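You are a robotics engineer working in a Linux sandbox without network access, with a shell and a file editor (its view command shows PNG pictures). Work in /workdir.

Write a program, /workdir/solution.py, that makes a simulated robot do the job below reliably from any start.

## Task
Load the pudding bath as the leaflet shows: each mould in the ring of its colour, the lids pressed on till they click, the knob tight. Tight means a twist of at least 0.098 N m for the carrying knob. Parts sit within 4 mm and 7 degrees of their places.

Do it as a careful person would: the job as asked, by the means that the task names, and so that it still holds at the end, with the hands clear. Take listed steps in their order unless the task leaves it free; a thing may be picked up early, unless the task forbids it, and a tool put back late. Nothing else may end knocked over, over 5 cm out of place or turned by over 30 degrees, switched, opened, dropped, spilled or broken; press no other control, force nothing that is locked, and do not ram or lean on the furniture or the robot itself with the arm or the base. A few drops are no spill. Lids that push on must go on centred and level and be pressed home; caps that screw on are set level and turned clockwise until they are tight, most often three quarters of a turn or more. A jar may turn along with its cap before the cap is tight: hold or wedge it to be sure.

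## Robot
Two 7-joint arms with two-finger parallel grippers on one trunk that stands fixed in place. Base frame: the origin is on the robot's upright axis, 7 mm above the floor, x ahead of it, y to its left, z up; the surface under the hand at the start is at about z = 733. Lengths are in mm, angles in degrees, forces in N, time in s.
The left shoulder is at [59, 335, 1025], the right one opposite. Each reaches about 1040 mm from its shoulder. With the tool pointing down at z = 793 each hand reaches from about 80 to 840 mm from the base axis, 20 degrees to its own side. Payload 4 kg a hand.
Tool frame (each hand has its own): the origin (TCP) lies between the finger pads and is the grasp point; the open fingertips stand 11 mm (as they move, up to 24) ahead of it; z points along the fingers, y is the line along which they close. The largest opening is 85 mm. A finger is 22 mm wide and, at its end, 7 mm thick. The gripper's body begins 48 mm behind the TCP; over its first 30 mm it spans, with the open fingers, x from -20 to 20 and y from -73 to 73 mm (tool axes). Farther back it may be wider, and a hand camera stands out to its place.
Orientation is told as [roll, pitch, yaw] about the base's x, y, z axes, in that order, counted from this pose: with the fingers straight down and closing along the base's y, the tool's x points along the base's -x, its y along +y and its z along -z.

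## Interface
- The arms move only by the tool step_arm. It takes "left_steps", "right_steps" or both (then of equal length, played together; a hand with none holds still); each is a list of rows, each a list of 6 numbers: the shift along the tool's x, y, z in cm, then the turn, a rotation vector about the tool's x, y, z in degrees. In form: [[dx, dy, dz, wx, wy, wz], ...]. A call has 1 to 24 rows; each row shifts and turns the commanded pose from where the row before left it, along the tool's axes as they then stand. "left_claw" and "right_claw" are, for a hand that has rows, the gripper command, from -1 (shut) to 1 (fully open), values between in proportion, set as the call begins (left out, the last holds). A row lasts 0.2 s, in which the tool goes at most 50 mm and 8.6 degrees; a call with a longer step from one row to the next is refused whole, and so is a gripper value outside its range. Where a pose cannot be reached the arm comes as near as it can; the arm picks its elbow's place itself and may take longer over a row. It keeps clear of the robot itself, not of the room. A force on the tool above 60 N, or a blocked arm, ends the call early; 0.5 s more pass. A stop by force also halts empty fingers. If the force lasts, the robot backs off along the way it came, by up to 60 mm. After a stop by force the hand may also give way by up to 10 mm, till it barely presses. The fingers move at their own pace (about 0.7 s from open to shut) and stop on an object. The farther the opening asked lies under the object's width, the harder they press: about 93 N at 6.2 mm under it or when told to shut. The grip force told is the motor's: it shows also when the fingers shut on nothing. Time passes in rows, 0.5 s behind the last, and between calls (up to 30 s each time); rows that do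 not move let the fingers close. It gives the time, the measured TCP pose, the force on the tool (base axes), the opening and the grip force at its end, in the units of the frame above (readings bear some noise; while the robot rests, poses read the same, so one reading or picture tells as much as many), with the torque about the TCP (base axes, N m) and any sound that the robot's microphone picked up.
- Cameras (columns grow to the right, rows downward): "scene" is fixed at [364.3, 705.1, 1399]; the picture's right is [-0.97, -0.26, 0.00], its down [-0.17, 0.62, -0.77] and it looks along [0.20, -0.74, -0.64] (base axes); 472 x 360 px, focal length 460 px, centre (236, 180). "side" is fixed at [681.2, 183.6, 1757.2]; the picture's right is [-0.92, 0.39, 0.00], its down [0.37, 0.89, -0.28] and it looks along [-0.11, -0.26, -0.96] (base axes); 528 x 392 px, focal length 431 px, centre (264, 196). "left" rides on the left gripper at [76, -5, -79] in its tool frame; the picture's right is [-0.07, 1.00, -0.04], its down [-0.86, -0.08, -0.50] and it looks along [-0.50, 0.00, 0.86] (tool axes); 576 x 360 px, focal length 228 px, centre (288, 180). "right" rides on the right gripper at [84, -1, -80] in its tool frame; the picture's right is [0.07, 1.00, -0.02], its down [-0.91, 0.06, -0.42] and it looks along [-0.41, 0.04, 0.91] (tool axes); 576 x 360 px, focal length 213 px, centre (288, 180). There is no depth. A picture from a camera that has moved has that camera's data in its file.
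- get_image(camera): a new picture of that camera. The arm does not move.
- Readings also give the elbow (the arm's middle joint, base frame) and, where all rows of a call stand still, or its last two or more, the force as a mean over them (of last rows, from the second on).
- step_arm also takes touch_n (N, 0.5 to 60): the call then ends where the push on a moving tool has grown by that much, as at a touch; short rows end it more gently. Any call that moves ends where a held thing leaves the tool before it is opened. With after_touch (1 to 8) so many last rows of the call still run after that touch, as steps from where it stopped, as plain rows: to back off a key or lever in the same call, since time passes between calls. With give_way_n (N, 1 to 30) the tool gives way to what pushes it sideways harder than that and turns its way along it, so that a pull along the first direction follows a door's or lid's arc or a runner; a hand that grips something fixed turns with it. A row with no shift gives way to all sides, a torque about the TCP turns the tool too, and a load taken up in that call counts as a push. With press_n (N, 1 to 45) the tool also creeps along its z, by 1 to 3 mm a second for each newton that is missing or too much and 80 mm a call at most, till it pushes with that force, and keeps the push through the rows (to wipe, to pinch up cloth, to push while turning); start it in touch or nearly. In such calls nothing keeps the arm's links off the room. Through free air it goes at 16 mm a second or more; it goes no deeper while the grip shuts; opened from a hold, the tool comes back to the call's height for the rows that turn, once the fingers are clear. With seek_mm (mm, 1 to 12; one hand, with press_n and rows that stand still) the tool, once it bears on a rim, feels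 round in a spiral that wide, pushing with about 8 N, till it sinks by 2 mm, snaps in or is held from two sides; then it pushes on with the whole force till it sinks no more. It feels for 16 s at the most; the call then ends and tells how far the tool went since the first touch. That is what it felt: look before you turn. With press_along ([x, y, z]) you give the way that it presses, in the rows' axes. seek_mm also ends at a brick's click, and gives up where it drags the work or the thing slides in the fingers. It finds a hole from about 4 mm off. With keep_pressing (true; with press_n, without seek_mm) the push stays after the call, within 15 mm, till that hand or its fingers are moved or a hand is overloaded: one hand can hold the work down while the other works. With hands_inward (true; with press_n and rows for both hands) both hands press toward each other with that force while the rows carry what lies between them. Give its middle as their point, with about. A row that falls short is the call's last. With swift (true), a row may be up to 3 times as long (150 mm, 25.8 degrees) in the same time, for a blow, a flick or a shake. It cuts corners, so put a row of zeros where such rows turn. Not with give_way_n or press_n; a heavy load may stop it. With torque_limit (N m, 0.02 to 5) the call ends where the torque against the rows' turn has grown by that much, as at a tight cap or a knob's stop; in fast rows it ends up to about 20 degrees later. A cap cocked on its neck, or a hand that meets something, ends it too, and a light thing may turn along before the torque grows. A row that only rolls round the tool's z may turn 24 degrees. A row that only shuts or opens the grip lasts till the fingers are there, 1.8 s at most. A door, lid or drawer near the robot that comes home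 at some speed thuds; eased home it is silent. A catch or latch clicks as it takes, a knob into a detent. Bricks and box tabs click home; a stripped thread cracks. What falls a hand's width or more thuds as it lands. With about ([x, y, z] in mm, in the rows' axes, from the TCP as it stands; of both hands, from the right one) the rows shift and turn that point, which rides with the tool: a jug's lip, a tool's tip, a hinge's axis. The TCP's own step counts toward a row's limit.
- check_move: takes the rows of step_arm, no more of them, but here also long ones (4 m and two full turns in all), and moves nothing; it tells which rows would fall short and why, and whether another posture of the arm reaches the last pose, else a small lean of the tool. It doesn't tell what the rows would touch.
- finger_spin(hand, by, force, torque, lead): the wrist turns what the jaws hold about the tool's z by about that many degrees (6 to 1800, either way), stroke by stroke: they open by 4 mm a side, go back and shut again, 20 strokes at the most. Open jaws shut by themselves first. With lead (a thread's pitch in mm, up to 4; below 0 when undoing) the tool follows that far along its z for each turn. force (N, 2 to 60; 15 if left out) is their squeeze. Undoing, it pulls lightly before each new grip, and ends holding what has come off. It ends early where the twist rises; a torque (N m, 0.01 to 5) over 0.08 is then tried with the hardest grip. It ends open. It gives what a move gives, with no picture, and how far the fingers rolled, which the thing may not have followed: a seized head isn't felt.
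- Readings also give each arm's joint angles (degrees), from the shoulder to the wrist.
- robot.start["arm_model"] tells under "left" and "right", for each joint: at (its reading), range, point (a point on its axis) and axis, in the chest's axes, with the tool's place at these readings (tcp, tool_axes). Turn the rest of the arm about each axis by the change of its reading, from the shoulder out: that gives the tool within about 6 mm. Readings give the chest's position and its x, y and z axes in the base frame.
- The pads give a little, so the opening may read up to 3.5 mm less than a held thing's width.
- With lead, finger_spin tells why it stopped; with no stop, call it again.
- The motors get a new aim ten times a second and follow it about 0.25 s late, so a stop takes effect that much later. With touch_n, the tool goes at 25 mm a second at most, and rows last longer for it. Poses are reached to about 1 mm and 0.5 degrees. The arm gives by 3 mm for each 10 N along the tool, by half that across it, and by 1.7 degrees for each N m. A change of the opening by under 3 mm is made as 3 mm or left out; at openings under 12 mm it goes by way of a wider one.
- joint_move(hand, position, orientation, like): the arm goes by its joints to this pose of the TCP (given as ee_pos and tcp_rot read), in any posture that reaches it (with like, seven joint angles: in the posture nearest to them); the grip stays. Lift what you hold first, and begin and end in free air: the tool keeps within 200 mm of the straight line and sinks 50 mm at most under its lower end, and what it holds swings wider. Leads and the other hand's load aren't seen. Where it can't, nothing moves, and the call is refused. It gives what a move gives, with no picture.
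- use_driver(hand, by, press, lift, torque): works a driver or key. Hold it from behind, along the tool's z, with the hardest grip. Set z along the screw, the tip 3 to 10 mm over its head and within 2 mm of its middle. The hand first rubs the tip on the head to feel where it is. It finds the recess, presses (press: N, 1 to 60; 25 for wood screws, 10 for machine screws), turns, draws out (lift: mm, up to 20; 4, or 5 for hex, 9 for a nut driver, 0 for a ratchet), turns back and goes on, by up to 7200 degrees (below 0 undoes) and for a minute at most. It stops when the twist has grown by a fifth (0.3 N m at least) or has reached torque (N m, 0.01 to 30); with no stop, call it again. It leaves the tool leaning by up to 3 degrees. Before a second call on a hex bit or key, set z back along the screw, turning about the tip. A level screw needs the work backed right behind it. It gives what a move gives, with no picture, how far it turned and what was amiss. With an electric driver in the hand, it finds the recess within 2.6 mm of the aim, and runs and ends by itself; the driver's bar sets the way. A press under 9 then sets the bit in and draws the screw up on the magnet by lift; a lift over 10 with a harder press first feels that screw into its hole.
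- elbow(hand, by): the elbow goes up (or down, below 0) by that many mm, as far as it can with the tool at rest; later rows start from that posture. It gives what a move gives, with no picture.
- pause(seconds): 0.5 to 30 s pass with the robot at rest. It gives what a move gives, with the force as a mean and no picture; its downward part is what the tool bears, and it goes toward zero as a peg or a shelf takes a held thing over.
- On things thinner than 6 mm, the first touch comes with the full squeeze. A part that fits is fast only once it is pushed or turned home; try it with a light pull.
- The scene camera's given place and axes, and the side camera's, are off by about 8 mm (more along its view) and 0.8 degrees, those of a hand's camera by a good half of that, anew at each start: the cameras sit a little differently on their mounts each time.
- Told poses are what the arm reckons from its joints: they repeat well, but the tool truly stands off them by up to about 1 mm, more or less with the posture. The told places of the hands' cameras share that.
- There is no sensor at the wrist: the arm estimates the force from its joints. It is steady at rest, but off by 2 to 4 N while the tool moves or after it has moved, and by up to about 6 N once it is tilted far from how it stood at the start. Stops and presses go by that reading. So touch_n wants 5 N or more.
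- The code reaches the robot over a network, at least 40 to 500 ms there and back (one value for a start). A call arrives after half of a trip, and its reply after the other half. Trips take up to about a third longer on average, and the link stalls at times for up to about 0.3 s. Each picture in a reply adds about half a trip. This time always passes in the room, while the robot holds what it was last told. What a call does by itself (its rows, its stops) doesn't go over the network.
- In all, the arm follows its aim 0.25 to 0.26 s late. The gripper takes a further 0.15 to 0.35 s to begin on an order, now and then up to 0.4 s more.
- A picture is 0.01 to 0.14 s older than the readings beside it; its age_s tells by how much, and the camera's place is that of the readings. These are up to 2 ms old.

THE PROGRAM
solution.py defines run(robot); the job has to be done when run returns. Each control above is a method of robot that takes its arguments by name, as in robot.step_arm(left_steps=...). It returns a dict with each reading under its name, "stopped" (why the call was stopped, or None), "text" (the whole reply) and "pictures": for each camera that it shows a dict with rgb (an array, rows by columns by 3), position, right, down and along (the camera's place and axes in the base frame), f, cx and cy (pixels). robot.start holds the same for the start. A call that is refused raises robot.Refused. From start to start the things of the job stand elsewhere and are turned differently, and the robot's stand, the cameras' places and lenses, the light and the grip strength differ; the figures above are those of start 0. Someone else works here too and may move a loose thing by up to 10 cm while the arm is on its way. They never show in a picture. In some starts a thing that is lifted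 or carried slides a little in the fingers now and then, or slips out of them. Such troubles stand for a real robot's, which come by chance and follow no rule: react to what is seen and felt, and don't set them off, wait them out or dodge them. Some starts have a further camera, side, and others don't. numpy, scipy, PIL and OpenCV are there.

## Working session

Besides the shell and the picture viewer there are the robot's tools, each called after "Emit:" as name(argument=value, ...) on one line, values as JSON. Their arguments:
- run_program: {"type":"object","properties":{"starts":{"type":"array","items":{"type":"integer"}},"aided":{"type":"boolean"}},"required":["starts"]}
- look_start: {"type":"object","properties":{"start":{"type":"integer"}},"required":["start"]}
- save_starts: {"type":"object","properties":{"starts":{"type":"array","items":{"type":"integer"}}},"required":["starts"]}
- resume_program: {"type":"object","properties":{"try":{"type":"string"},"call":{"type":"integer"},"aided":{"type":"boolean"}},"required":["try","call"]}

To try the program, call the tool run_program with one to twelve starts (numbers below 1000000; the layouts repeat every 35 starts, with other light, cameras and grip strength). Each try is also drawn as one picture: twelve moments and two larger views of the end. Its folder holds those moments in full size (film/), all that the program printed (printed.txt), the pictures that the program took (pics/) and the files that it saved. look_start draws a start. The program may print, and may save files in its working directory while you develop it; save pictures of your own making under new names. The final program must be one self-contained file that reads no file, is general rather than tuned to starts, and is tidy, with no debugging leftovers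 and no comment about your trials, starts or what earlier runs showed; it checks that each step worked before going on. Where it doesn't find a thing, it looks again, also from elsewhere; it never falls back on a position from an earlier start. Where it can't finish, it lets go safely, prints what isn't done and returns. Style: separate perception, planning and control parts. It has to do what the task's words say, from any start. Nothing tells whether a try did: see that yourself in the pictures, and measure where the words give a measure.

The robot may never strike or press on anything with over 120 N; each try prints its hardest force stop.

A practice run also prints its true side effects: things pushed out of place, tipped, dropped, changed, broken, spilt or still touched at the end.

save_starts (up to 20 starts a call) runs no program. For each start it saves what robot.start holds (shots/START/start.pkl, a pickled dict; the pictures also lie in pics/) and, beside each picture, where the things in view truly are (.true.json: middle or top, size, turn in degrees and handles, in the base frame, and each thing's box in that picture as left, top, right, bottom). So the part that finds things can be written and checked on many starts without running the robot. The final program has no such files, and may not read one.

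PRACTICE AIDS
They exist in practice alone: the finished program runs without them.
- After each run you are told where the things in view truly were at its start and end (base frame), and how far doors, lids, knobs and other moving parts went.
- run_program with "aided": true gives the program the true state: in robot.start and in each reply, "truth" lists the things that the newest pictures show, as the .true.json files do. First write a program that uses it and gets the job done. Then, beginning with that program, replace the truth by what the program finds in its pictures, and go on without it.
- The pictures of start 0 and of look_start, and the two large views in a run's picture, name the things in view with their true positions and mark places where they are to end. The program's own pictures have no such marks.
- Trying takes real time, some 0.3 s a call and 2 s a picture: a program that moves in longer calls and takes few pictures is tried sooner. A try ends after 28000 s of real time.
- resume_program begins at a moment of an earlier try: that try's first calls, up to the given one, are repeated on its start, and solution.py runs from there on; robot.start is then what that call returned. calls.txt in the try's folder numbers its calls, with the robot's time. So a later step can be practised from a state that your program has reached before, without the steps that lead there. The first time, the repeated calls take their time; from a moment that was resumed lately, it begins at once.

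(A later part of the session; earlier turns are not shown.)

```bash
cd /workdir/dev && cat build.sh && sh build.sh final && wc -l /workdir/solution.py && python -m pyflakes /workdir/solution.py; sed -n 1,330p /workdir/solution.py
```

```text
cd /workdir/dev
if [ "$1" = final ]; then cat p[1-5]_*.py > ../solution.py; else cat p[1-5]_*.py dbg.py ${1:-x_job.py} > ../solution.py; fi
python -c "import ast;exec(open('/workdir/solution.py').read().replace(\"open('log.txt','w')\",'None'))" && wc -l ../solution.py
1964 ../solution.py
1964 /workdir/solution.py
"""Load the pudding bath: rack into the pan, moulds into their rings, lids on, knob tight.

Lengths are in mm and angles in degrees, in the robot's base frame. The parts of this file:
  model       the shapes of the kit and of the hand
  perception  finds and measures the things in the pictures of the hand cameras
  planning    chooses hands, grasps, viewpoints and ways
  control     moves the arms and reads what they feel and hear
  job         the leaflet's steps, each of them checked
"""
import itertools
from collections import Counter
from dataclasses import dataclass, field, replace
from functools import partial
from typing import NamedTuple

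import cv2
import numpy as np
from scipy.optimize import least_squares
from scipy.spatial.transform import Rotation

# ======================================================================================
# Model
# ======================================================================================

SIDE = {"left": 1, "right": -1}
UP = np.array([0.0, 0.0, 1.0])
USUAL_TABLE = 740.0
BENCH = ((260.0, -600.0), (1020.0, 520.0))  # corners of the area in which things are sought
BENCH_MIDDLE = (560.0, -80.0)

# The kit at its nominal size. All parts are larger or smaller by one factor, which is measured.
RING_AT = {"red": -118.7, "yellow": -50.3, "green": 50.3, "blue": 118.7}
RING_RADIUS = 30.4
PLATE_TOP = 26.8
POST_RADIUS, POST_TOP, STUD_TOP = 8.0, 86.0, 97.6
PAN_FLOOR, PAN_TOP = 6.0, 40.0
MOULD_RADIUS, MOULD_TOP, MOULD_SEAT = 26.0, 50.0, 7.0
LID_RADIUS, LID_DECK, STEM_RADIUS, LID_TOP, LID_SEAT = 29.5, 9.0, 8.0, 26.0, 43.5
KNOB_RADIUS, KNOB_COLLAR, KNOB_TOP = 15.5, 8.0, 27.7
THREAD_LENGTH, THREAD_PITCH = 8.0, 1.25

# Round parts as stacks of cones: (bottom, top, radius at the bottom, radius at the top).
CONES = {
    "pan": [],
    "rack": [(PLATE_TOP, POST_TOP, POST_RADIUS, POST_RADIUS), (POST_TOP, STUD_TOP, 4.0, 4.0)],
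    "mould": [(0.0, MOULD_TOP, 20.0, MOULD_RADIUS)],
    "lid": [(0.0, LID_DECK, LID_RADIUS, LID_RADIUS), (LID_DECK, LID_TOP, STEM_RADIUS, STEM_RADIUS)],
    "knob": [(KNOB_COLLAR, KNOB_TOP, KNOB_RADIUS, KNOB_RADIUS), (0.0, KNOB_COLLAR, 11.7, 11.7)],
}
# Long parts as boxes: (half length, half width, top).
BOXES = {"pan": [(162.5, 47.2, PAN_TOP), (177.0, 26.0, PAN_TOP)], "rack": [(152.0, 36.3, PLATE_TOP)]}


class Trouble(Exception):
    """A step did not go as it should."""


def wrap(angle):
    return (angle + 180.0) % 360.0 - 180.0


def toward(angle):
    """The level unit vector (or vectors) at that bearing."""
    angle = np.radians(angle)
    return np.stack([np.cos(angle), np.sin(angle), np.zeros_like(angle)], axis=-1)


def bearing(vector):
    return float(np.degrees(np.arctan2(vector[1], vector[0])))


def apart(a, b):
    """The distance between two points as seen from above."""
    return float(np.hypot(a[0] - b[0], a[1] - b[1]))


def turned(rotation_vector):
    return cv2.Rodrigues(np.radians(np.asarray(rotation_vector, float)))[0]


def circle(radius, z, count=72):
    return radius * toward(np.arange(count) * 360.0 / count) + z * UP


@dataclass(eq=False)
class Thing:
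    """A part of the kit. Its foot is the middle of its underside; `on` is the part that bears it."""
    kind: str
    foot: np.ndarray
    scale: float
    axes: np.ndarray = field(default_factory=lambda: np.eye(3))
    colour: str = ""
    on: "Thing" = None
    astray: bool = False  # it has fallen, and is not known to stand upright on the table

    @property
    def name(self):
        return f"{self.colour} {self.kind}".strip()

    @property
    def yaw(self):
        return bearing(self.axes[:, 0])

    @property
    def lean(self):
        return float(np.degrees(np.arccos(np.clip(self.axes[2, 2], -1, 1))))

    @property
    def middle(self):
        return self.at(max((top for _, top, _, _ in CONES[self.kind]), default=PAN_TOP) / 2 * UP)

    @property
    def bottom(self):
        middles, radii = self.discs()
        return float((middles[:, 2] - radii * np.sin(np.radians(self.lean))).min())

    @property
    def top(self):
        return max(top for _, top in columns(self.foot, self))

    def slant(self, heading):
        """How far its top leans away from that bearing."""
        return float(np.degrees(np.arctan2(-self.axes[:, 2] @ toward(heading), self.axes[2, 2])))

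    def discs(self):
        """Its round solids cut into slices: their middles and radii."""
        slices = np.reshape([cut for z0, z1, r0, r1 in CONES[self.kind]
                             for cut in np.linspace((z0, r0), (z1, r1), int((z1 - z0) / 6) + 2)], (-1, 2))
        return self.at(slices[:, :1] * UP), slices[:, 1] * self.scale

    def at(self, points):
        """Where points given in the part's own nominal measures lie."""
        return self.foot + self.scale * np.asarray(points, float) @ self.axes.T

    def moved(self, shift, turn=(0.0, 0.0, 0.0)):
        return replace(self, foot=self.foot + shift, axes=turned(turn) @ self.axes)

    def tipped(self, lean, way):
        """The part with its middle where it is and its top leaning toward that bearing."""
        tipped = replace(self, axes=turned(lean * toward(way + 90)))
        return tipped.moved(self.middle - tipped.middle)


def seated(part, base):
    """The part as it is to be set on its base, whichever way round is nearer."""
    height = {"rack": PAN_FLOOR, "mould": MOULD_SEAT, "lid": LID_SEAT, "knob": POST_TOP + THREAD_LENGTH}[part.kind]
    axes = turned(180 * np.round(wrap(part.yaw - base.yaw) / 180) * UP) @ base.axes
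    return replace(part, foot=base.at([RING_AT.get(part.colour, 0.0), 0.0, height]), axes=axes, on=base)


def columns(points, thing):
    """For each solid of a thing: how far beside it the points lie, and the height of its top."""
    if thing.astray:
        for middle, radius in zip(*thing.discs()):
            yield np.linalg.norm((points - middle)[..., :2], axis=-1) - radius, middle[2] + radius * np.sin(np.radians(thing.lean))
        return
    x, y, _ = np.moveaxis((points - thing.foot) @ turned(thing.yaw * UP), -1, 0)
    for _, top, *radii in CONES[thing.kind]:
        yield np.hypot(x, y) - max(radii) * thing.scale, thing.foot[2] + top * thing.scale
    for length, width, top in np.reshape(BOXES.get(thing.kind, []), (-1, 3)) * thing.scale:
        yield np.maximum(np.abs(x) - length, np.abs(y) - width), thing.foot[2] + top


def clearance(points, things):
    """The least distance from the points (the last axis but one) to any of the things."""
    least = np.full(points.shape[:-2], 100.0)
    for thing in things:
        for beside, top in columns(points, thing):
            over = points[..., 2] - top
            distance = np.where((beside > 0) & (over > 0), np.hypot(beside, over), np.maximum(beside, over))
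            least = np.minimum(least, distance.min(axis=-1))
    return least


class Pose(NamedTuple):
    """A hand whose jaws close level. Its camera stands out toward the heading; the fingers lean that way by tilt."""
    tcp: np.ndarray
    heading: float
    tilt: float

    @property
    def axes(self):
        return turned(self.heading * UP) @ np.diag([1.0, -1.0, -1.0]) @ turned([0.0, self.tilt, 0.0])

    def shifted(self, shift):
        return self._replace(tcp=self.tcp + shift)

    def at_height(self, z):
        return self.shifted((z - self.tcp[2]) * UP)

    def blend(self, other, share):
        return Pose(*(a + share * (b - a) for a, b in zip(self, other)))


def shoulder(hand):
    return np.array([59.0, 335.0 * SIDE[hand], 1024.5])


def outward(hand, point):
    """The bearing from the hand's shoulder to the point."""
    return bearing(np.asarray(point)[:2] - shoulder(hand)[:2])


def fingertip(gap):
    """How far the fingertips stand ahead of the TCP at this opening."""
    return 11.0 + 0.95 * (np.sqrt(57.15 ** 2 - (gap / 2 - 5.2) ** 2) - 43.3)


def finger_boxes(gap):
    """The fingers and their links as boxes in the tool frame, each as its spans in x, y and z."""
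    tip, inner = fingertip(gap), gap / 2
    one_side = [(11, inner, inner + 8, tip - 20, tip),
                (11, inner, inner + 14, tip - 38, tip - 20),
                (15, inner, inner + 31, tip - 58, tip - 38),
                (20, 0, max(inner + 31, 60), -95, tip - 58)]
    return [((-x, x), (sign * y0, sign * y1), (z0, z1)) for x, y0, y1, z0, z1 in one_side for sign in (1, -1)]


# ======================================================================================
# Perception
# ======================================================================================

HUE = {"red": 30.0, "yellow": 73.0, "green": 157.0, "blue": 255.0, "pudding": 80.0, "knob": 41.0}
WALL_HUES = {"red": (7, 55), "yellow": (55, 96), "green": (100, 180), "blue": (230, 280)}  # as they blend with the pudding
GREY = np.full(3, 1 / 3)
SLIDE, SLIDE_AND_TURN, ANY_WAY = np.eye(6)[[0, 1]], np.eye(6)[[0, 1, 5]], np.eye(6)
OUT = circle(1.0, 0.0)
ROUND = np.cross(UP, OUT)
# The mixes of red, green and blue that best tell the pudding from the rim of each mould.
PUDDING = {"red": (-0.3, 1.0, -0.2), "yellow": (-0.9, 0.0, 0.4), "green": (1.1, -0.3, -0.3), "blue": (0.7, 0.4, -0.7)}
# The round face by which each loose part is known from above: (radius, height).
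FACE = {"mould": (23.5, MOULD_TOP - 2), "lid": (LID_RADIUS, LID_DECK), "knob": (KNOB_RADIUS - 1, KNOB_TOP)}


def tint(angle):
    """Weights that tell how far a colour departs from grey toward the hue at this angle."""
    return toward(angle)[:2] @ np.array([[0.866, -0.866, 0.0], [0.5, 0.5, -1.0]])


def likeness(rgb, name):
    """How strongly and purely colours show the named hue."""
    return rgb @ tint(HUE[name]) - 1.2 * np.abs(rgb @ tint(HUE[name] + 90))


def chroma(rgb):
    return np.hypot(rgb @ tint(0.0), rgb @ tint(90.0))


def hue(rgb):
    return np.degrees(np.arctan2(rgb @ tint(90.0), rgb @ tint(0.0)))


class Grid:
    """Square cells over a part of the bench, indexed by x and then y."""

    def __init__(self, corners=BENCH, cell=2.0):
        (x0, y0), (x1, y1) = corners
        self.cell, self.corner = cell, np.array([x0, y0])
        self.points = np.moveaxis(np.mgrid[x0:x1:cell, y0:y1:cell, 0:1], 0, -1)[:, :, 0]

    @classmethod
    def about(cls, point, reach, cell=2.0):
        return cls((point[:2] - reach, point[:2] + reach), cell)

    def read(self, values, points):
        """The values in the cells nearest to the points."""
        index = np.rint((points[..., :2] - self.corner) / self.cell).astype(int)
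        index = np.clip(index, 0, np.array(values.shape[:2]) - 1)
        return values[index[..., 0], index[..., 1]]

    def peaks(self, values, least, count):
        """The highest local maxima as (value, point)."""
        values, size = cv2.blur(values.astype(np.float32), (3, 3)), int(42 / self.cell) | 1
        top = (values >= cv2.dilate(values, np.ones((size, size)))) & (values > least)
        return sorted(zip(values[top], self.points[top]), key=lambda peak: -peak[0])[:count]


@dataclass
class Eye:
    """What is known of a hand camera: how it sits off its told place, and the table's height as it sees it."""
    offset: np.ndarray = field(default_factory=lambda: np.zeros(6))
    table: float = USUAL_TABLE
    calibrated: bool = False


class View:
    """A hand camera's picture, balanced so that the table is a grey of 1, with the fingers blanked out."""

    def __init__(self, eye, picture, tcp, axes, gap):
        self.eye, self.focal = eye, picture["f"]
        self.centre = np.array([picture["cx"], picture["cy"]]) - 0.5
        self.told_origin = np.array(picture["position"], float)
        told = np.array([picture["right"], picture["down"], picture["along"]], float).T
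        self.told_axes = Rotation.from_matrix(told).as_matrix()
        rgb = np.asarray(picture["rgb"], np.float32) + 1
        self.size = rgb.shape[:2]
        fingers = self._covered_by([tcp + np.array(list(itertools.product(*box))) @ axes.T for box in finger_boxes(gap)],
                                   3 if eye.calibrated else 19)
        self.rgb = (rgb / self._table_colour(rgb, fingers)).astype(np.float32)
        self.rgb[fingers] = np.nan

    def _covered_by(self, solids, swell):
        """The pixels that show these convex solids, each given by its corners."""
        covered = np.zeros(self.size, np.uint8)
        for corners in solids:
            cv2.fillConvexPoly(covered, cv2.convexHull(np.rint(self.project(corners)).astype(np.int32)), 1)
        return cv2.dilate(covered, np.ones((swell, swell))) > 0

    def blank_out(self, rack):
        length, width, top = BOXES["rack"][0]
        corners = rack.at(list(itertools.product((-length, length), (-width, width), (0.0, top))))
        self.rgb[self._covered_by([corners], 9)] = np.nan

    def _table_colour(self, rgb, fingers):
        """The prevailing colour in that part of the picture which lies toward the middle of the bench."""
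        rows, cols = (index[::7] for index in np.nonzero(~fingers))
        away = np.linalg.norm(self.on_level(np.stack([cols, rows], axis=1), self.eye.table)[:, :2] - BENCH_MIDDLE, axis=1)
        colours = rgb[rows, cols][away <= np.percentile(away, 60)]
        light = colours @ GREY
        lit = light >= np.percentile(light, 30)
        return np.median(colours[lit] / light[lit, None], axis=0) * np.percentile(light, 58)

    @property
    def origin(self):
        return self.told_origin + self.told_axes @ self.eye.offset[:3]

    @property
    def axes(self):
        return self.told_axes @ turned(self.eye.offset[3:])
python3.13: No module named pyflakes
```

```bash
sed -n 330,760p /workdir/solution.py
```

```text
    def project(self, points):
        seen = (points - self.origin) @ self.axes
        return self.centre + self.focal * seen[..., :2] / np.maximum(seen[..., 2:], 1.0)

    def on_level(self, pixels, z):
        """The points at height z that the pixels show."""
        rays = np.insert((pixels - self.centre) / self.focal, 2, 1.0, axis=-1) @ self.axes.T
        return self.origin + rays * (z - self.origin[2]) / np.minimum(rays[..., 2:], -1e-3)

    def sample(self, pixels):
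        """The colours at a table of pixel places; NaN where the picture shows nothing of the scene."""
        return cv2.remap(self.rgb, pixels.astype(np.float32), None, cv2.INTER_LINEAR, borderValue=(np.nan,) * 3)

    def colours(self, points):
        return self.sample(self.project(points)[None])[0]

    def shows(self, point):
        return np.isfinite(self.colours(point + circle(20.0, 0.0, 6))).all()

    def from_above(self, grid, z):
        """The picture laid onto the level plane at height z."""
        return self.sample(self.project(grid.points + z * UP))

    def hidden(self, points, things):
        """Which of the points lie behind the round solids of the things."""
        hidden, rays = np.zeros(len(points), bool), (self.origin - points)[:, None]
        for thing in things:
            middles, radii = thing.discs()
            share = (middles - points[:, None]) @ thing.axes[:, 2] / (rays @ thing.axes[:, 2] + 1e-9)
            miss = np.linalg.norm(points[:, None] + share[..., None] * rays - middles, axis=-1)
            hidden |= ((share > 0) & (miss < radii + 2.0)).any(axis=1)
        return hidden


# ---- Measuring: a part's edges are traced in the pictures and its pose is fitted to them.

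def stronger(weights):
    """An edge at which this mix of the colour channels is stronger inside than outside."""
    return lambda inside, outside: (inside - outside) @ np.asarray(weights)


def darker(inside, outside):
    return 0.3 * np.log((outside @ GREY + 0.1) / (inside @ GREY + 0.1))


def browner(inside, outside):
    return (inside - outside) @ (2 * tint(HUE["knob"]) - 0.25 * GREY)


def different(inside, outside):
    return 0.6 * np.linalg.norm(inside - outside, axis=-1)


def rim(thing, view, radius, near_z, far_z, about=(0.0, 0.0, 0.0)):
    """A circle in the thing's frame whose side toward the camera lies at another height than the rest."""
    camera = (view.origin - thing.at(about)) @ thing.axes / thing.scale
    return about + radius * OUT + np.where(OUT @ camera > radius, near_z, far_z)[:, None] * UP


def oblong(length, width, z, corner, side_step, end_step):
    """Points on an oblong of that half length and half width, less its corners, and the anticlockwise directions there."""
    xs, ys = np.arange(corner - length, length - corner, side_step), np.arange(corner - width, width - corner, end_step)
    sides = [((x, sign * width, z), (-sign, 0, 0)) for sign in (1, -1) for x in xs]
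    ends = [((sign * length, y, z), (0, sign, 0)) for sign in (1, -1) for y in ys]
    return np.array(sides + ends, float).transpose(1, 0, 2)


def contours(thing, view):
    """The edges that an upright thing shows, each as (points, anticlockwise directions, kind of edge) in its own frame."""
    if thing.kind == "rack":
        return [(circle(RING_RADIUS, PLATE_TOP) + [along, 0, 0], ROUND, stronger(tint(HUE[colour])))
                for colour, along in RING_AT.items()]
    if thing.kind == "pan":
        handles = [((sign * 177.0, y, PAN_TOP - 4), (0, sign, 0)) for sign in (1, -1) for y in range(-21, 22, 3)]
        return [(*oblong(157.8, 43.0, PAN_TOP, 13.0, 7.0, 4.0), darker), (*np.array(handles, float).transpose(1, 0, 2), darker)]
    if thing.kind == "mould":
        hollow = 0.0 if thing.colour == "yellow" else 3.3  # a yellow wall hardly differs from the pudding
        edges = [(rim(thing, view, 23.4, MOULD_TOP, MOULD_TOP - hollow), ROUND, stronger(PUDDING[thing.colour or "blue"]))]
        if thing.colour:
            _, top, low_radius, top_radius = CONES["mould"][0]
            camera = (view.origin - thing.foot) @ thing.axes / thing.scale
            wall_shows = OUT @ camera > low_radius + (top_radius - low_radius) * camera[2] / top
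            points = np.where(wall_shows[:, None], circle(low_radius, 0.0), circle(top_radius, top))
            clear = ~wall_shows | (thing.on is None)
            edges.append((points[clear], ROUND[clear], stronger(tint(HUE[thing.colour]))))
        return edges
    if thing.kind == "knob":
        return [(rim(thing, view, 14.8, KNOB_COLLAR - 2, KNOB_TOP - 1), ROUND, browner)]
    if thing.on is None:
        return [(circle(LID_RADIUS, LID_DECK), ROUND, stronger(GREY))]
    return [(rim(thing, view, LID_RADIUS, 0.0, LID_DECK), ROUND, different)]


def lid_rims(rack, view):
    """The edges of a rack whose rings lie under closed moulds."""
    return [(rim(rack, view, LID_RADIUS, 0.0, LID_DECK, (along, 0.0, MOULD_SEAT + LID_SEAT)), ROUND, different)
            for along in RING_AT.values()]


def plate_edges(rack, view):
    """The edges of a rack's plate against the dark pan."""
    return [(*oblong(*BOXES["rack"][0], 3.0, 3.0, 1.5), stronger(GREY))]


def outline(part, view):
    """The edges of a round part that may lie any way up."""
    hulls, edges = [], []
    for z0, z1, r0, r1 in CONES[part.kind]:
        corners = np.concatenate([circle(r0, z0, 32), circle(r1, z1, 32)])
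        pixels = view.project(part.at(corners)).astype(np.float32)
        order = cv2.convexHull(pixels, clockwise=True, returnPoints=False)[:, 0]
        hulls.append((corners[np.append(order, order[0])], pixels[order]))
    edge_kind = {"lid": different, "knob": browner}.get(part.kind) or stronger(tint(HUE[part.colour]))
    for corners, own in hulls:
        marks = np.cumsum([0.0, *np.linalg.norm(np.diff(corners, axis=0), axis=1)])
        points, ahead = (np.stack([np.interp(np.arange(0, marks[-1] - 1, 3.0) + step, marks, values) for values in corners.T], axis=1)
                         for step in (0.0, 0.5))
        outer = [all(hull is own or cv2.pointPolygonTest(hull, tuple(pixel), False) < 0 for _, hull in hulls)
                 for pixel in view.project(part.at(points))]
        if any(outer):
            edges.append((points[outer], (ahead - points)[outer], edge_kind))
    if part.kind == "lid":
        from_over = (view.origin - part.foot) @ part.axes[:, 2] > 0
        edges.append(((circle(STEM_RADIUS, LID_TOP) if from_over else circle(MOULD_RADIUS + 0.5, 0.0))[::3], ROUND[::3], different))
    return edges


class Trace:
    """Where a view shows a thing's edges, sought within `reach` mm of where they are expected."""

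    def __init__(self, view, thing, reach, others, edges=contours):
        self.view, self.expected, found = view, 0, []
        for model, ahead, edge_kind in edges(thing, view):
            pixels = view.project(thing.at(model))
            along = view.project(thing.at(model + ahead)) - pixels
            normals = along[:, ::-1] * [-1, 1] / (np.linalg.norm(along, axis=1, keepdims=True) + 1e-9)
            pixels_per_mm = view.focal / np.linalg.norm(view.origin - thing.at(model.mean(axis=0)))
            span, self.tolerance = max(1.5, reach * pixels_per_mm), max(0.9, 0.7 * pixels_per_mm) * max(1.0, reach / 2.5)
            steps = np.arange(-span - 1, span + 1.01, 0.25)
            profile = view.sample(pixels[:, None] + steps[:, None] * normals[:, None])
            fall = edge_kind(profile[:, :-8], profile[:, 8:])
            shown = np.isfinite(fall).all(axis=1) & ~view.hidden(thing.at(model), others)
            fall = np.nan_to_num(fall)
            peak, height = fall.argmax(axis=1)[:, None], fall.max(axis=1)[:, None]
            crest = np.clip(fall - 0.7 * height, 0, None) * (np.abs(np.arange(fall.shape[1]) - peak) < 6)
            edge = pixels + normals * (crest @ steps[4:-4] / (crest.sum(axis=1) + 1e-9))[:, None]
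            found.append(np.hstack([model, normals, edge])[shown & (height[:, 0] > 0.04)])
            self.expected += shown.sum()
        self.model, self.normals, self.pixels = np.split(np.vstack(found), [3, 5], axis=1)

    def misfit(self, thing):
        return ((self.view.project(thing.at(self.model)) - self.pixels) * self.normals).sum(axis=1)

    def agreement(self, thing):
        """The share of the expected edge points that lie where this thing would have them."""
        misfit = self.misfit(thing)
        swell = np.clip(np.median(misfit), -1, 1) if len(misfit) else 0.0
        return (np.abs(misfit - swell) < self.tolerance).sum() / max(self.expected, 30)


def fit(thing, views, freedom, others=(), reaches=(5.0, 2.5, 1.5), edges=contours):
    """The thing moved onto its edges in the views, and how well they agree (0 to 1).

    Each row of `freedom` is a way in which it may move: a shift and a turn.
    """
    def moved(values):
        return thing.moved(*np.split(values @ freedom, 2))

    def misfit(values):
        trial = moved(values)
        return np.concatenate([trace.misfit(trial) for trace in traces] + [0.05 * values])

    for reach in reaches:
        traces = [Trace(view, thing, reach, others, edges) for view in views]
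        thing = moved(least_squares(misfit, np.zeros(len(freedom)), loss="cauchy", f_scale=reach / 3).x)
    return thing, float(np.average([trace.agreement(thing) for trace in traces],
                                   weights=[trace.expected + 1 for trace in traces]))


def align(thing, view, others=(), edges=contours, reach=24.0):
    """The thing shifted within the reach and turned by up to 4 degrees to where most of its edges show."""
    shifts, trials = Grid.about(np.zeros(2), reach, 1.5).points.reshape(-1, 1, 3), []
    for turn in (0.0,) if thing.kind in FACE else np.arange(-4.0, 4.1, 0.8):
        trial, score = thing.moved(0.0, turn * UP), 0.0
        for model, ahead, edge_kind in edges(trial, view):
            sides = (view.sample(view.project(trial.at(model + step * np.cross(ahead, UP)) + shifts)) for step in (-1.8, 1.8))
            score = score + np.clip(np.nan_to_num(edge_kind(*sides)), -0.05, 0.2) @ ~view.hidden(trial.at(model), others)
        trials.append((score.max(), trial.moved(shifts[score.argmax(), 0])))
    return max(trials, key=lambda trial: trial[0])[1]


def measure(thing, view, things):
    """The thing as the view shows it, near where it is expected; None if it is not there.

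    The pan is sought farther, as it may have been pushed aside or turned.
    """
    if thing.kind == "rack" and sum(other.kind == "lid" and isinstance(other.on, Thing) for other in things) > 2:
        return measure_loaded(thing, view, things)
    others = [other for other in things if other is not thing or thing.kind == "rack"]
    searches = [(0, 10.0), (0, 110.0), *((turn, 24.0) for turn in (-24, -16, -8, 8, 16))] if thing.kind == "pan" else [(0, 24.0)]
    freedom = SLIDE if thing.kind in FACE else SLIDE_AND_TURN
    starts = [align(thing.moved(0.0, turn * UP), view, others, reach=reach) for turn, reach in searches]
    seen, agreement = max((fit(start, [view], freedom, others, (3.0, 2.0)) for start in starts), key=lambda trial: trial[1])
    return seen if agreement > 0.52 else None


def measure_loaded(rack, view, things):
    """A rack whose rings are covered. It is found by the lids, which have some play, and measured by its plate."""
    higher = [thing for thing in things if thing.kind in ("rack", "knob")]
    rough, agreement = fit(align(rack, view, higher, lid_rims), [view], SLIDE_AND_TURN, higher, (4.5, 4.5), lid_rims)
    others = [thing.moved(rough.foot - rack.foot) for thing in things]
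    return fit(rough, [view], SLIDE_AND_TURN, others, (3.0, 1.5), plate_edges)[0] if agreement > 0.56 else None


def measure_held(load, view, tool_axes):
    """The load as it lies between the fingers; None if the view leaves that in doubt."""
    x, y, z = tool_axes.T
    turns = {"rack": [y, load.axes[:, 2]], "mould": [y]}.get(load.kind, [])
    freedom = np.array([[*way, 0, 0, 0] for way in (x, y, z)] + [[0, 0, 0, *axis] for axis in turns])
    others = [load] if load.kind == "rack" else []
    trials = [fit(load.moved(-sunk * UP), [view], freedom, others, (6.0 if others else 3.0, 2.5, 1.2)) for sunk in (-4, 0, 4, 8)]
    seen, agreement = max(trials, key=lambda trial: trial[1] - 0.01 * np.linalg.norm(trial[0].foot - load.foot))
    return seen if agreement > 0.6 else None


def calibrate(eye, rack, views, others, sized):
    """Finds how the camera sits from views of the rings from all round. Returns the rack's place and, unless sized, size."""
    def adopt(values):
        eye.offset = values[:6]
        return replace(rack.moved(values[6:9], values[9] * UP), scale=rack.scale + (0.0 if sized else values[10] / 100))

    def misfit(values):
        trial = adopt(values)
        belief = values * [0.05, 0.05, 0.05, 0.5, 0.5, 0.5, 0, 0, 0, 0, 0, 1]
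        return np.concatenate([trace.misfit(trial) - values[11] for trace in traces] + [belief])

    before = eye.offset
    values = np.concatenate([before, np.zeros(6)])
    alone = [fit(rack, [view], np.eye(6)[[0, 1, 2, 5]], others, (14.0, 9.0, 5.0, 2.5))[0] for view in views]
    traces = [Trace(view, seen, 2.5, others) for view, seen in zip(views, alone)]
    for tolerance in (3.0, 1.0, 0.3):
        values = least_squares(misfit, values, loss="cauchy", f_scale=tolerance).x
        found = adopt(values)
        traces = [Trace(view, found, 2.0, others) for view in views]
    agreements = [trace.agreement(found) for trace in traces if trace.expected > 60]
    if len(agreements) < 3 or min(agreements) < 0.55:
        eye.offset = before
        raise Trouble("the views of the rack do not agree")
    eye.calibrated = True
    eye.table = found.foot[2] - (PAN_FLOOR * found.scale if rack.on else 0.0)
    return found


# ---- Finding: each kind of part is sought in pictures laid onto the plane of its top.

def find_rack(views, table):
    """The rack, known by its row of four coloured rings."""
    grid, guesses = Grid(), []
    spokes = np.stack([circle(radius, 0.0, 16) for radius in range(22, 33, 2)])
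    for view in views:
        rgb, rings = view.from_above(grid, table + PLATE_TOP), {}
        for colour in RING_AT:
            paint = np.clip(np.nan_to_num(likeness(rgb, colour)), 0, 0.12)
            hollow = (cv2.blur(paint, (33, 33)) > 0.006) & ~(chroma(rgb) > 0.2)
            rings[colour] = np.zeros(hollow.shape)
            around = grid.read(paint, grid.points[hollow][:, None, None] + spokes).max(axis=1)
            rings[colour][hollow] = np.sort(around, axis=1)[:, 2:9].mean(axis=1)
        spots = [(RING_AT[colour], point) for colour in RING_AT for _, point in grid.peaks(rings[colour], 0.04, 4)]
        for (first, a), (second, b) in itertools.combinations(spots, 2):
            if second > first and 0.8 < apart(a, b) / (second - first) < 1.2:
                unit = (b - a) / (second - first)
                score = sum(grid.read(rings[colour], a + unit * (along - first)) for colour, along in RING_AT.items())
                foot = a - unit * first + table * UP
                guesses.append((score, view, Thing("rack", foot, np.linalg.norm(unit), turned(bearing(unit) * UP))))
    for score, view, guess in sorted(guesses, key=lambda guess: -guess[0])[:8]:
        rack, agreement = fit(guess, [view], SLIDE_AND_TURN)
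        if score > 0.24 and agreement > 0.5:
            return rack
    return None


def find_pan(views, table, scale):
    """The pan, known as a dark oblong of its size with lighter ground on every side."""
    grid, guesses = Grid(cell=4.0), []
    inside = np.array([(x, y, 0) for x in np.linspace(-150, 150, 9) for y in (-37, 0, 37)], float)
    borders = np.array([[(x, sign * 58, 0) for x in np.linspace(-140, 140, 8)] for sign in (1, -1)]
                       + [[(sign * 190, y, 0) for y in np.linspace(-40, 40, 8)] for sign in (1, -1)], float)
    for view in views:
        rgb = view.from_above(grid, table + PAN_TOP * scale)
        dark = np.nan_to_num(np.clip((0.8 - rgb @ GREY - chroma(rgb)) / 0.25, 0, 1), nan=0.5)
        dark = cv2.blur(dark, (2, 2))
        middles = grid.points[cv2.blur(dark, (15, 15)) > 0.6]
        trials = []
        for yaw in np.arange(-180.0, 0.0, 3.0) if len(middles) else ():
            axes = turned(yaw * UP)
            filled = grid.read(dark, middles[:, None] + scale * inside @ axes.T).mean(axis=1)
            beside = grid.read(dark, middles[:, None, None] + scale * borders @ axes.T).mean(axis=2)
            score = filled - (beside.mean(axis=1) + beside.max(axis=1)) / 2
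            trials.append((score.max(), Thing("pan", middles[score.argmax()] + table * UP, scale, axes)))
        score, guess = max(trials, key=lambda trial: trial[0], default=(0.0, None))
        if score > 0.4:
            pan, agreement = fit(align(guess, view), [view], SLIDE_AND_TURN, reaches=(3.0, 2.0))
            guesses.append((score + agreement, pan))
    score, pan = max(guesses, key=lambda guess: guess[0], default=(0.0, None))
    return pan if score > 1.1 else None


def colours_about(view, thing, radii):
    """The colours that the view shows on circles about the thing's axis, at the height of its round face."""
    rgb = view.colours(thing.at(np.concatenate([circle(radius, FACE[thing.kind][1], 24) for radius in radii])))
    return rgb[np.isfinite(rgb).all(axis=1)]


def mould_colour(view, mould):
    """The colour of a mould's rim, judged against its pudding; "" if it has none of the four."""
    band = np.stack([view.colours(mould.at(circle(radius, MOULD_TOP))) for radius in np.arange(21.5, 28)])
    band, face = band[:, np.isfinite(band).all(axis=(0, 2))], colours_about(view, mould, (6.0, 12.0))
    if min(band.shape[1], len(face)) < 20:
        return ""
    pudding = hue(np.median(face, axis=0))
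    band = band / np.median(band @ GREY)
    aside = band @ tint(pudding + 86)
    signs = {"blue": np.median((band @ tint(HUE["blue"])).max(axis=0)) > 0.085,
             "green": np.median(aside.max(axis=0)) > 0.06,
             "red": np.median(aside.min(axis=0)) < -0.09,
             "yellow": np.median(band[2] @ tint(HUE["yellow"])) > 0.25}
    return next((colour for colour, shown in signs.items() if shown and abs(pudding - HUE["pudding"]) < 13), "")


def looks_like(kind, rgb):
    """Where the colour could be that of this kind's round face."""
    light = rgb @ GREY
    if kind == "mould":
        return (likeness(rgb, "pudding") > 0.17 * light) & (light > 0.55)
    if kind == "knob":
        return (likeness(rgb, "knob") > 0.04 * light) & (light < 1.15) & (chroma(rgb) < 0.52)
    return (chroma(rgb) < 0.2 * light) & (light > 0.65)


def sits(part, view, things):
    """Whether the view shows the part on its seat. A lid, whose edge is faint against the rack, has to hide the mould."""
    if part.kind == "lid":
        face = colours_about(view, part, (15.0, 23.0))
        return len(face) > 15 and looks_like("lid", face).mean() > 0.8
    seen = measure(part, view, things)
    return seen is not None and apart(seen.foot, part.foot) < 5


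def stands_out(view, thing):
    """Whether the thing's round face is of one colour, and much of the ground about it of another."""
    radius = FACE[thing.kind][0]
    face, ground = (colours_about(view, thing, radii) for radii in ((0.55 * radius, 0.75 * radius), (radius + 7, radius + 12)))
    if min(len(face), len(ground)) < 16:
        return False
    colour = np.median(face, axis=0)
    even = np.mean(different(face, colour) < 0.18 * (colour @ GREY))
    plain = ground @ GREY < 0.95 * (colour @ GREY) if thing.kind == "lid" else ~looks_like(thing.kind, ground)
    if thing.kind == "knob" and thing.on is None:
        plain = (chroma(ground) < 0.17) & (ground @ GREY > 0.5)
    return even > 0.55 and plain.mean() > 0.5


def find_round(view, kind, foot_z, scale, grid, others=()):
    """The upright moulds, lids or knobs that the view shows standing at that height, as (agreement, thing)."""
    radius, height = np.array(FACE[kind]) * scale
    rgb = view.from_above(grid, foot_z + height)
    size = int(1.3 * radius / grid.cell) | 1
    filled = cv2.blur(looks_like(kind, rgb).astype(np.float32), (size, size)) > 0.85
    middles = grid.points[filled][:, None]
    step = grid.read(rgb, middles + circle(radius - 3, 0.0, 16)) - grid.read(rgb, middles + circle(radius + 3.5, 0.0, 16))
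    contrast = np.nan_to_num(step @ GREY if kind == "lid" else np.linalg.norm(step, axis=-1) * 0.6)
    score = np.zeros(filled.shape)
    score[filled] = np.sort(np.minimum(contrast, 0.4), axis=1)[:, 2:8].mean(axis=1)
    found = []
    for _, point in grid.peaks(score, 0.03, 12):
        thing = Thing(kind, point + foot_z * UP, scale)
        if kind == "mould":
            thing = fit(thing, [view], SLIDE, others, (4.0,))[0]
            thing.colour = mould_colour(view, thing)
        thing, agreement = fit(thing, [view], SLIDE, others, (4.0, 2.5))
        if agreement > 0.6 and (thing.colour or kind != "mould") and stands_out(view, thing):
            found.append((agreement, thing))
    return found


def find_loose(views, table, scale):
    """The round parts on the table that two views at least agree on, the surest first."""
    groups, grid = [], Grid()
    for view, kind in itertools.product(views, FACE):
        for agreement, thing in find_round(view, kind, table, scale, grid):
            same = [group for group in groups if group[0][1].name == thing.name and apart(group[0][1].foot, thing.foot) < 20]
            if not same:
                groups.append([])
            (same or groups)[-1].append((agreement ** 2, thing))
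    groups.sort(key=lambda group: -sum(weight for weight, _ in group))
    return [replace(group[0][1], foot=np.mean([thing.foot for _, thing in group], axis=0))
            for group in groups if len(group) > 1]


# ---- A part that has fallen may lie any way up and on anything: its outline is fitted to several views.

def paint(part, rgb):
    """How much the colours look like some side of the part."""
    light = rgb @ GREY
    if part.kind == "lid":
        return np.clip(light - 5 * np.maximum(chroma(rgb) - 0.1 * light, 0), 0.7, 1.5)
    if part.kind == "knob":
        return looks_like("knob", rgb) + 0 * light
    return np.maximum(likeness(rgb, part.colour) > 0.06 * light, 0.6 * looks_like("mould", rgb)) + 0 * light


def find_blobs(part, views, table, grid, things):
    """Points, at any height, where the views show a patch of the part's colour and size; the clearest first."""
    radius = max(part.discs()[1])
    size, around = int(radius / grid.cell) | 1, circle(1.6 * radius, 0.0, 10)
    heights, scores = table + np.arange(14.0, 90.0, 8.0), []
    for z in heights:
        maps = np.stack([paint(part, view.from_above(grid, z)) for view in views])
        shown = np.isfinite(maps).sum(axis=0)
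        mean = cv2.blur(np.nansum(maps, axis=0) / np.maximum(shown, 1), (size, size))
        ground = np.sort(grid.read(mean, grid.points[:, :, None] + around))[..., 4:].mean(axis=-1)
        free = shown > 1
        for thing in things:
            if thing.kind in FACE:
                free &= np.linalg.norm((grid.points + z * UP - thing.middle) * [1, 1, 0.6], axis=-1) > FACE[thing.kind][0]
        scores.append((mean - ground) * free)
    best = np.argmax(scores, axis=0)
    return [point + heights[grid.read(best, point)] * UP for _, point in grid.peaks(np.max(scores, axis=0), 0.04, 12)]
```

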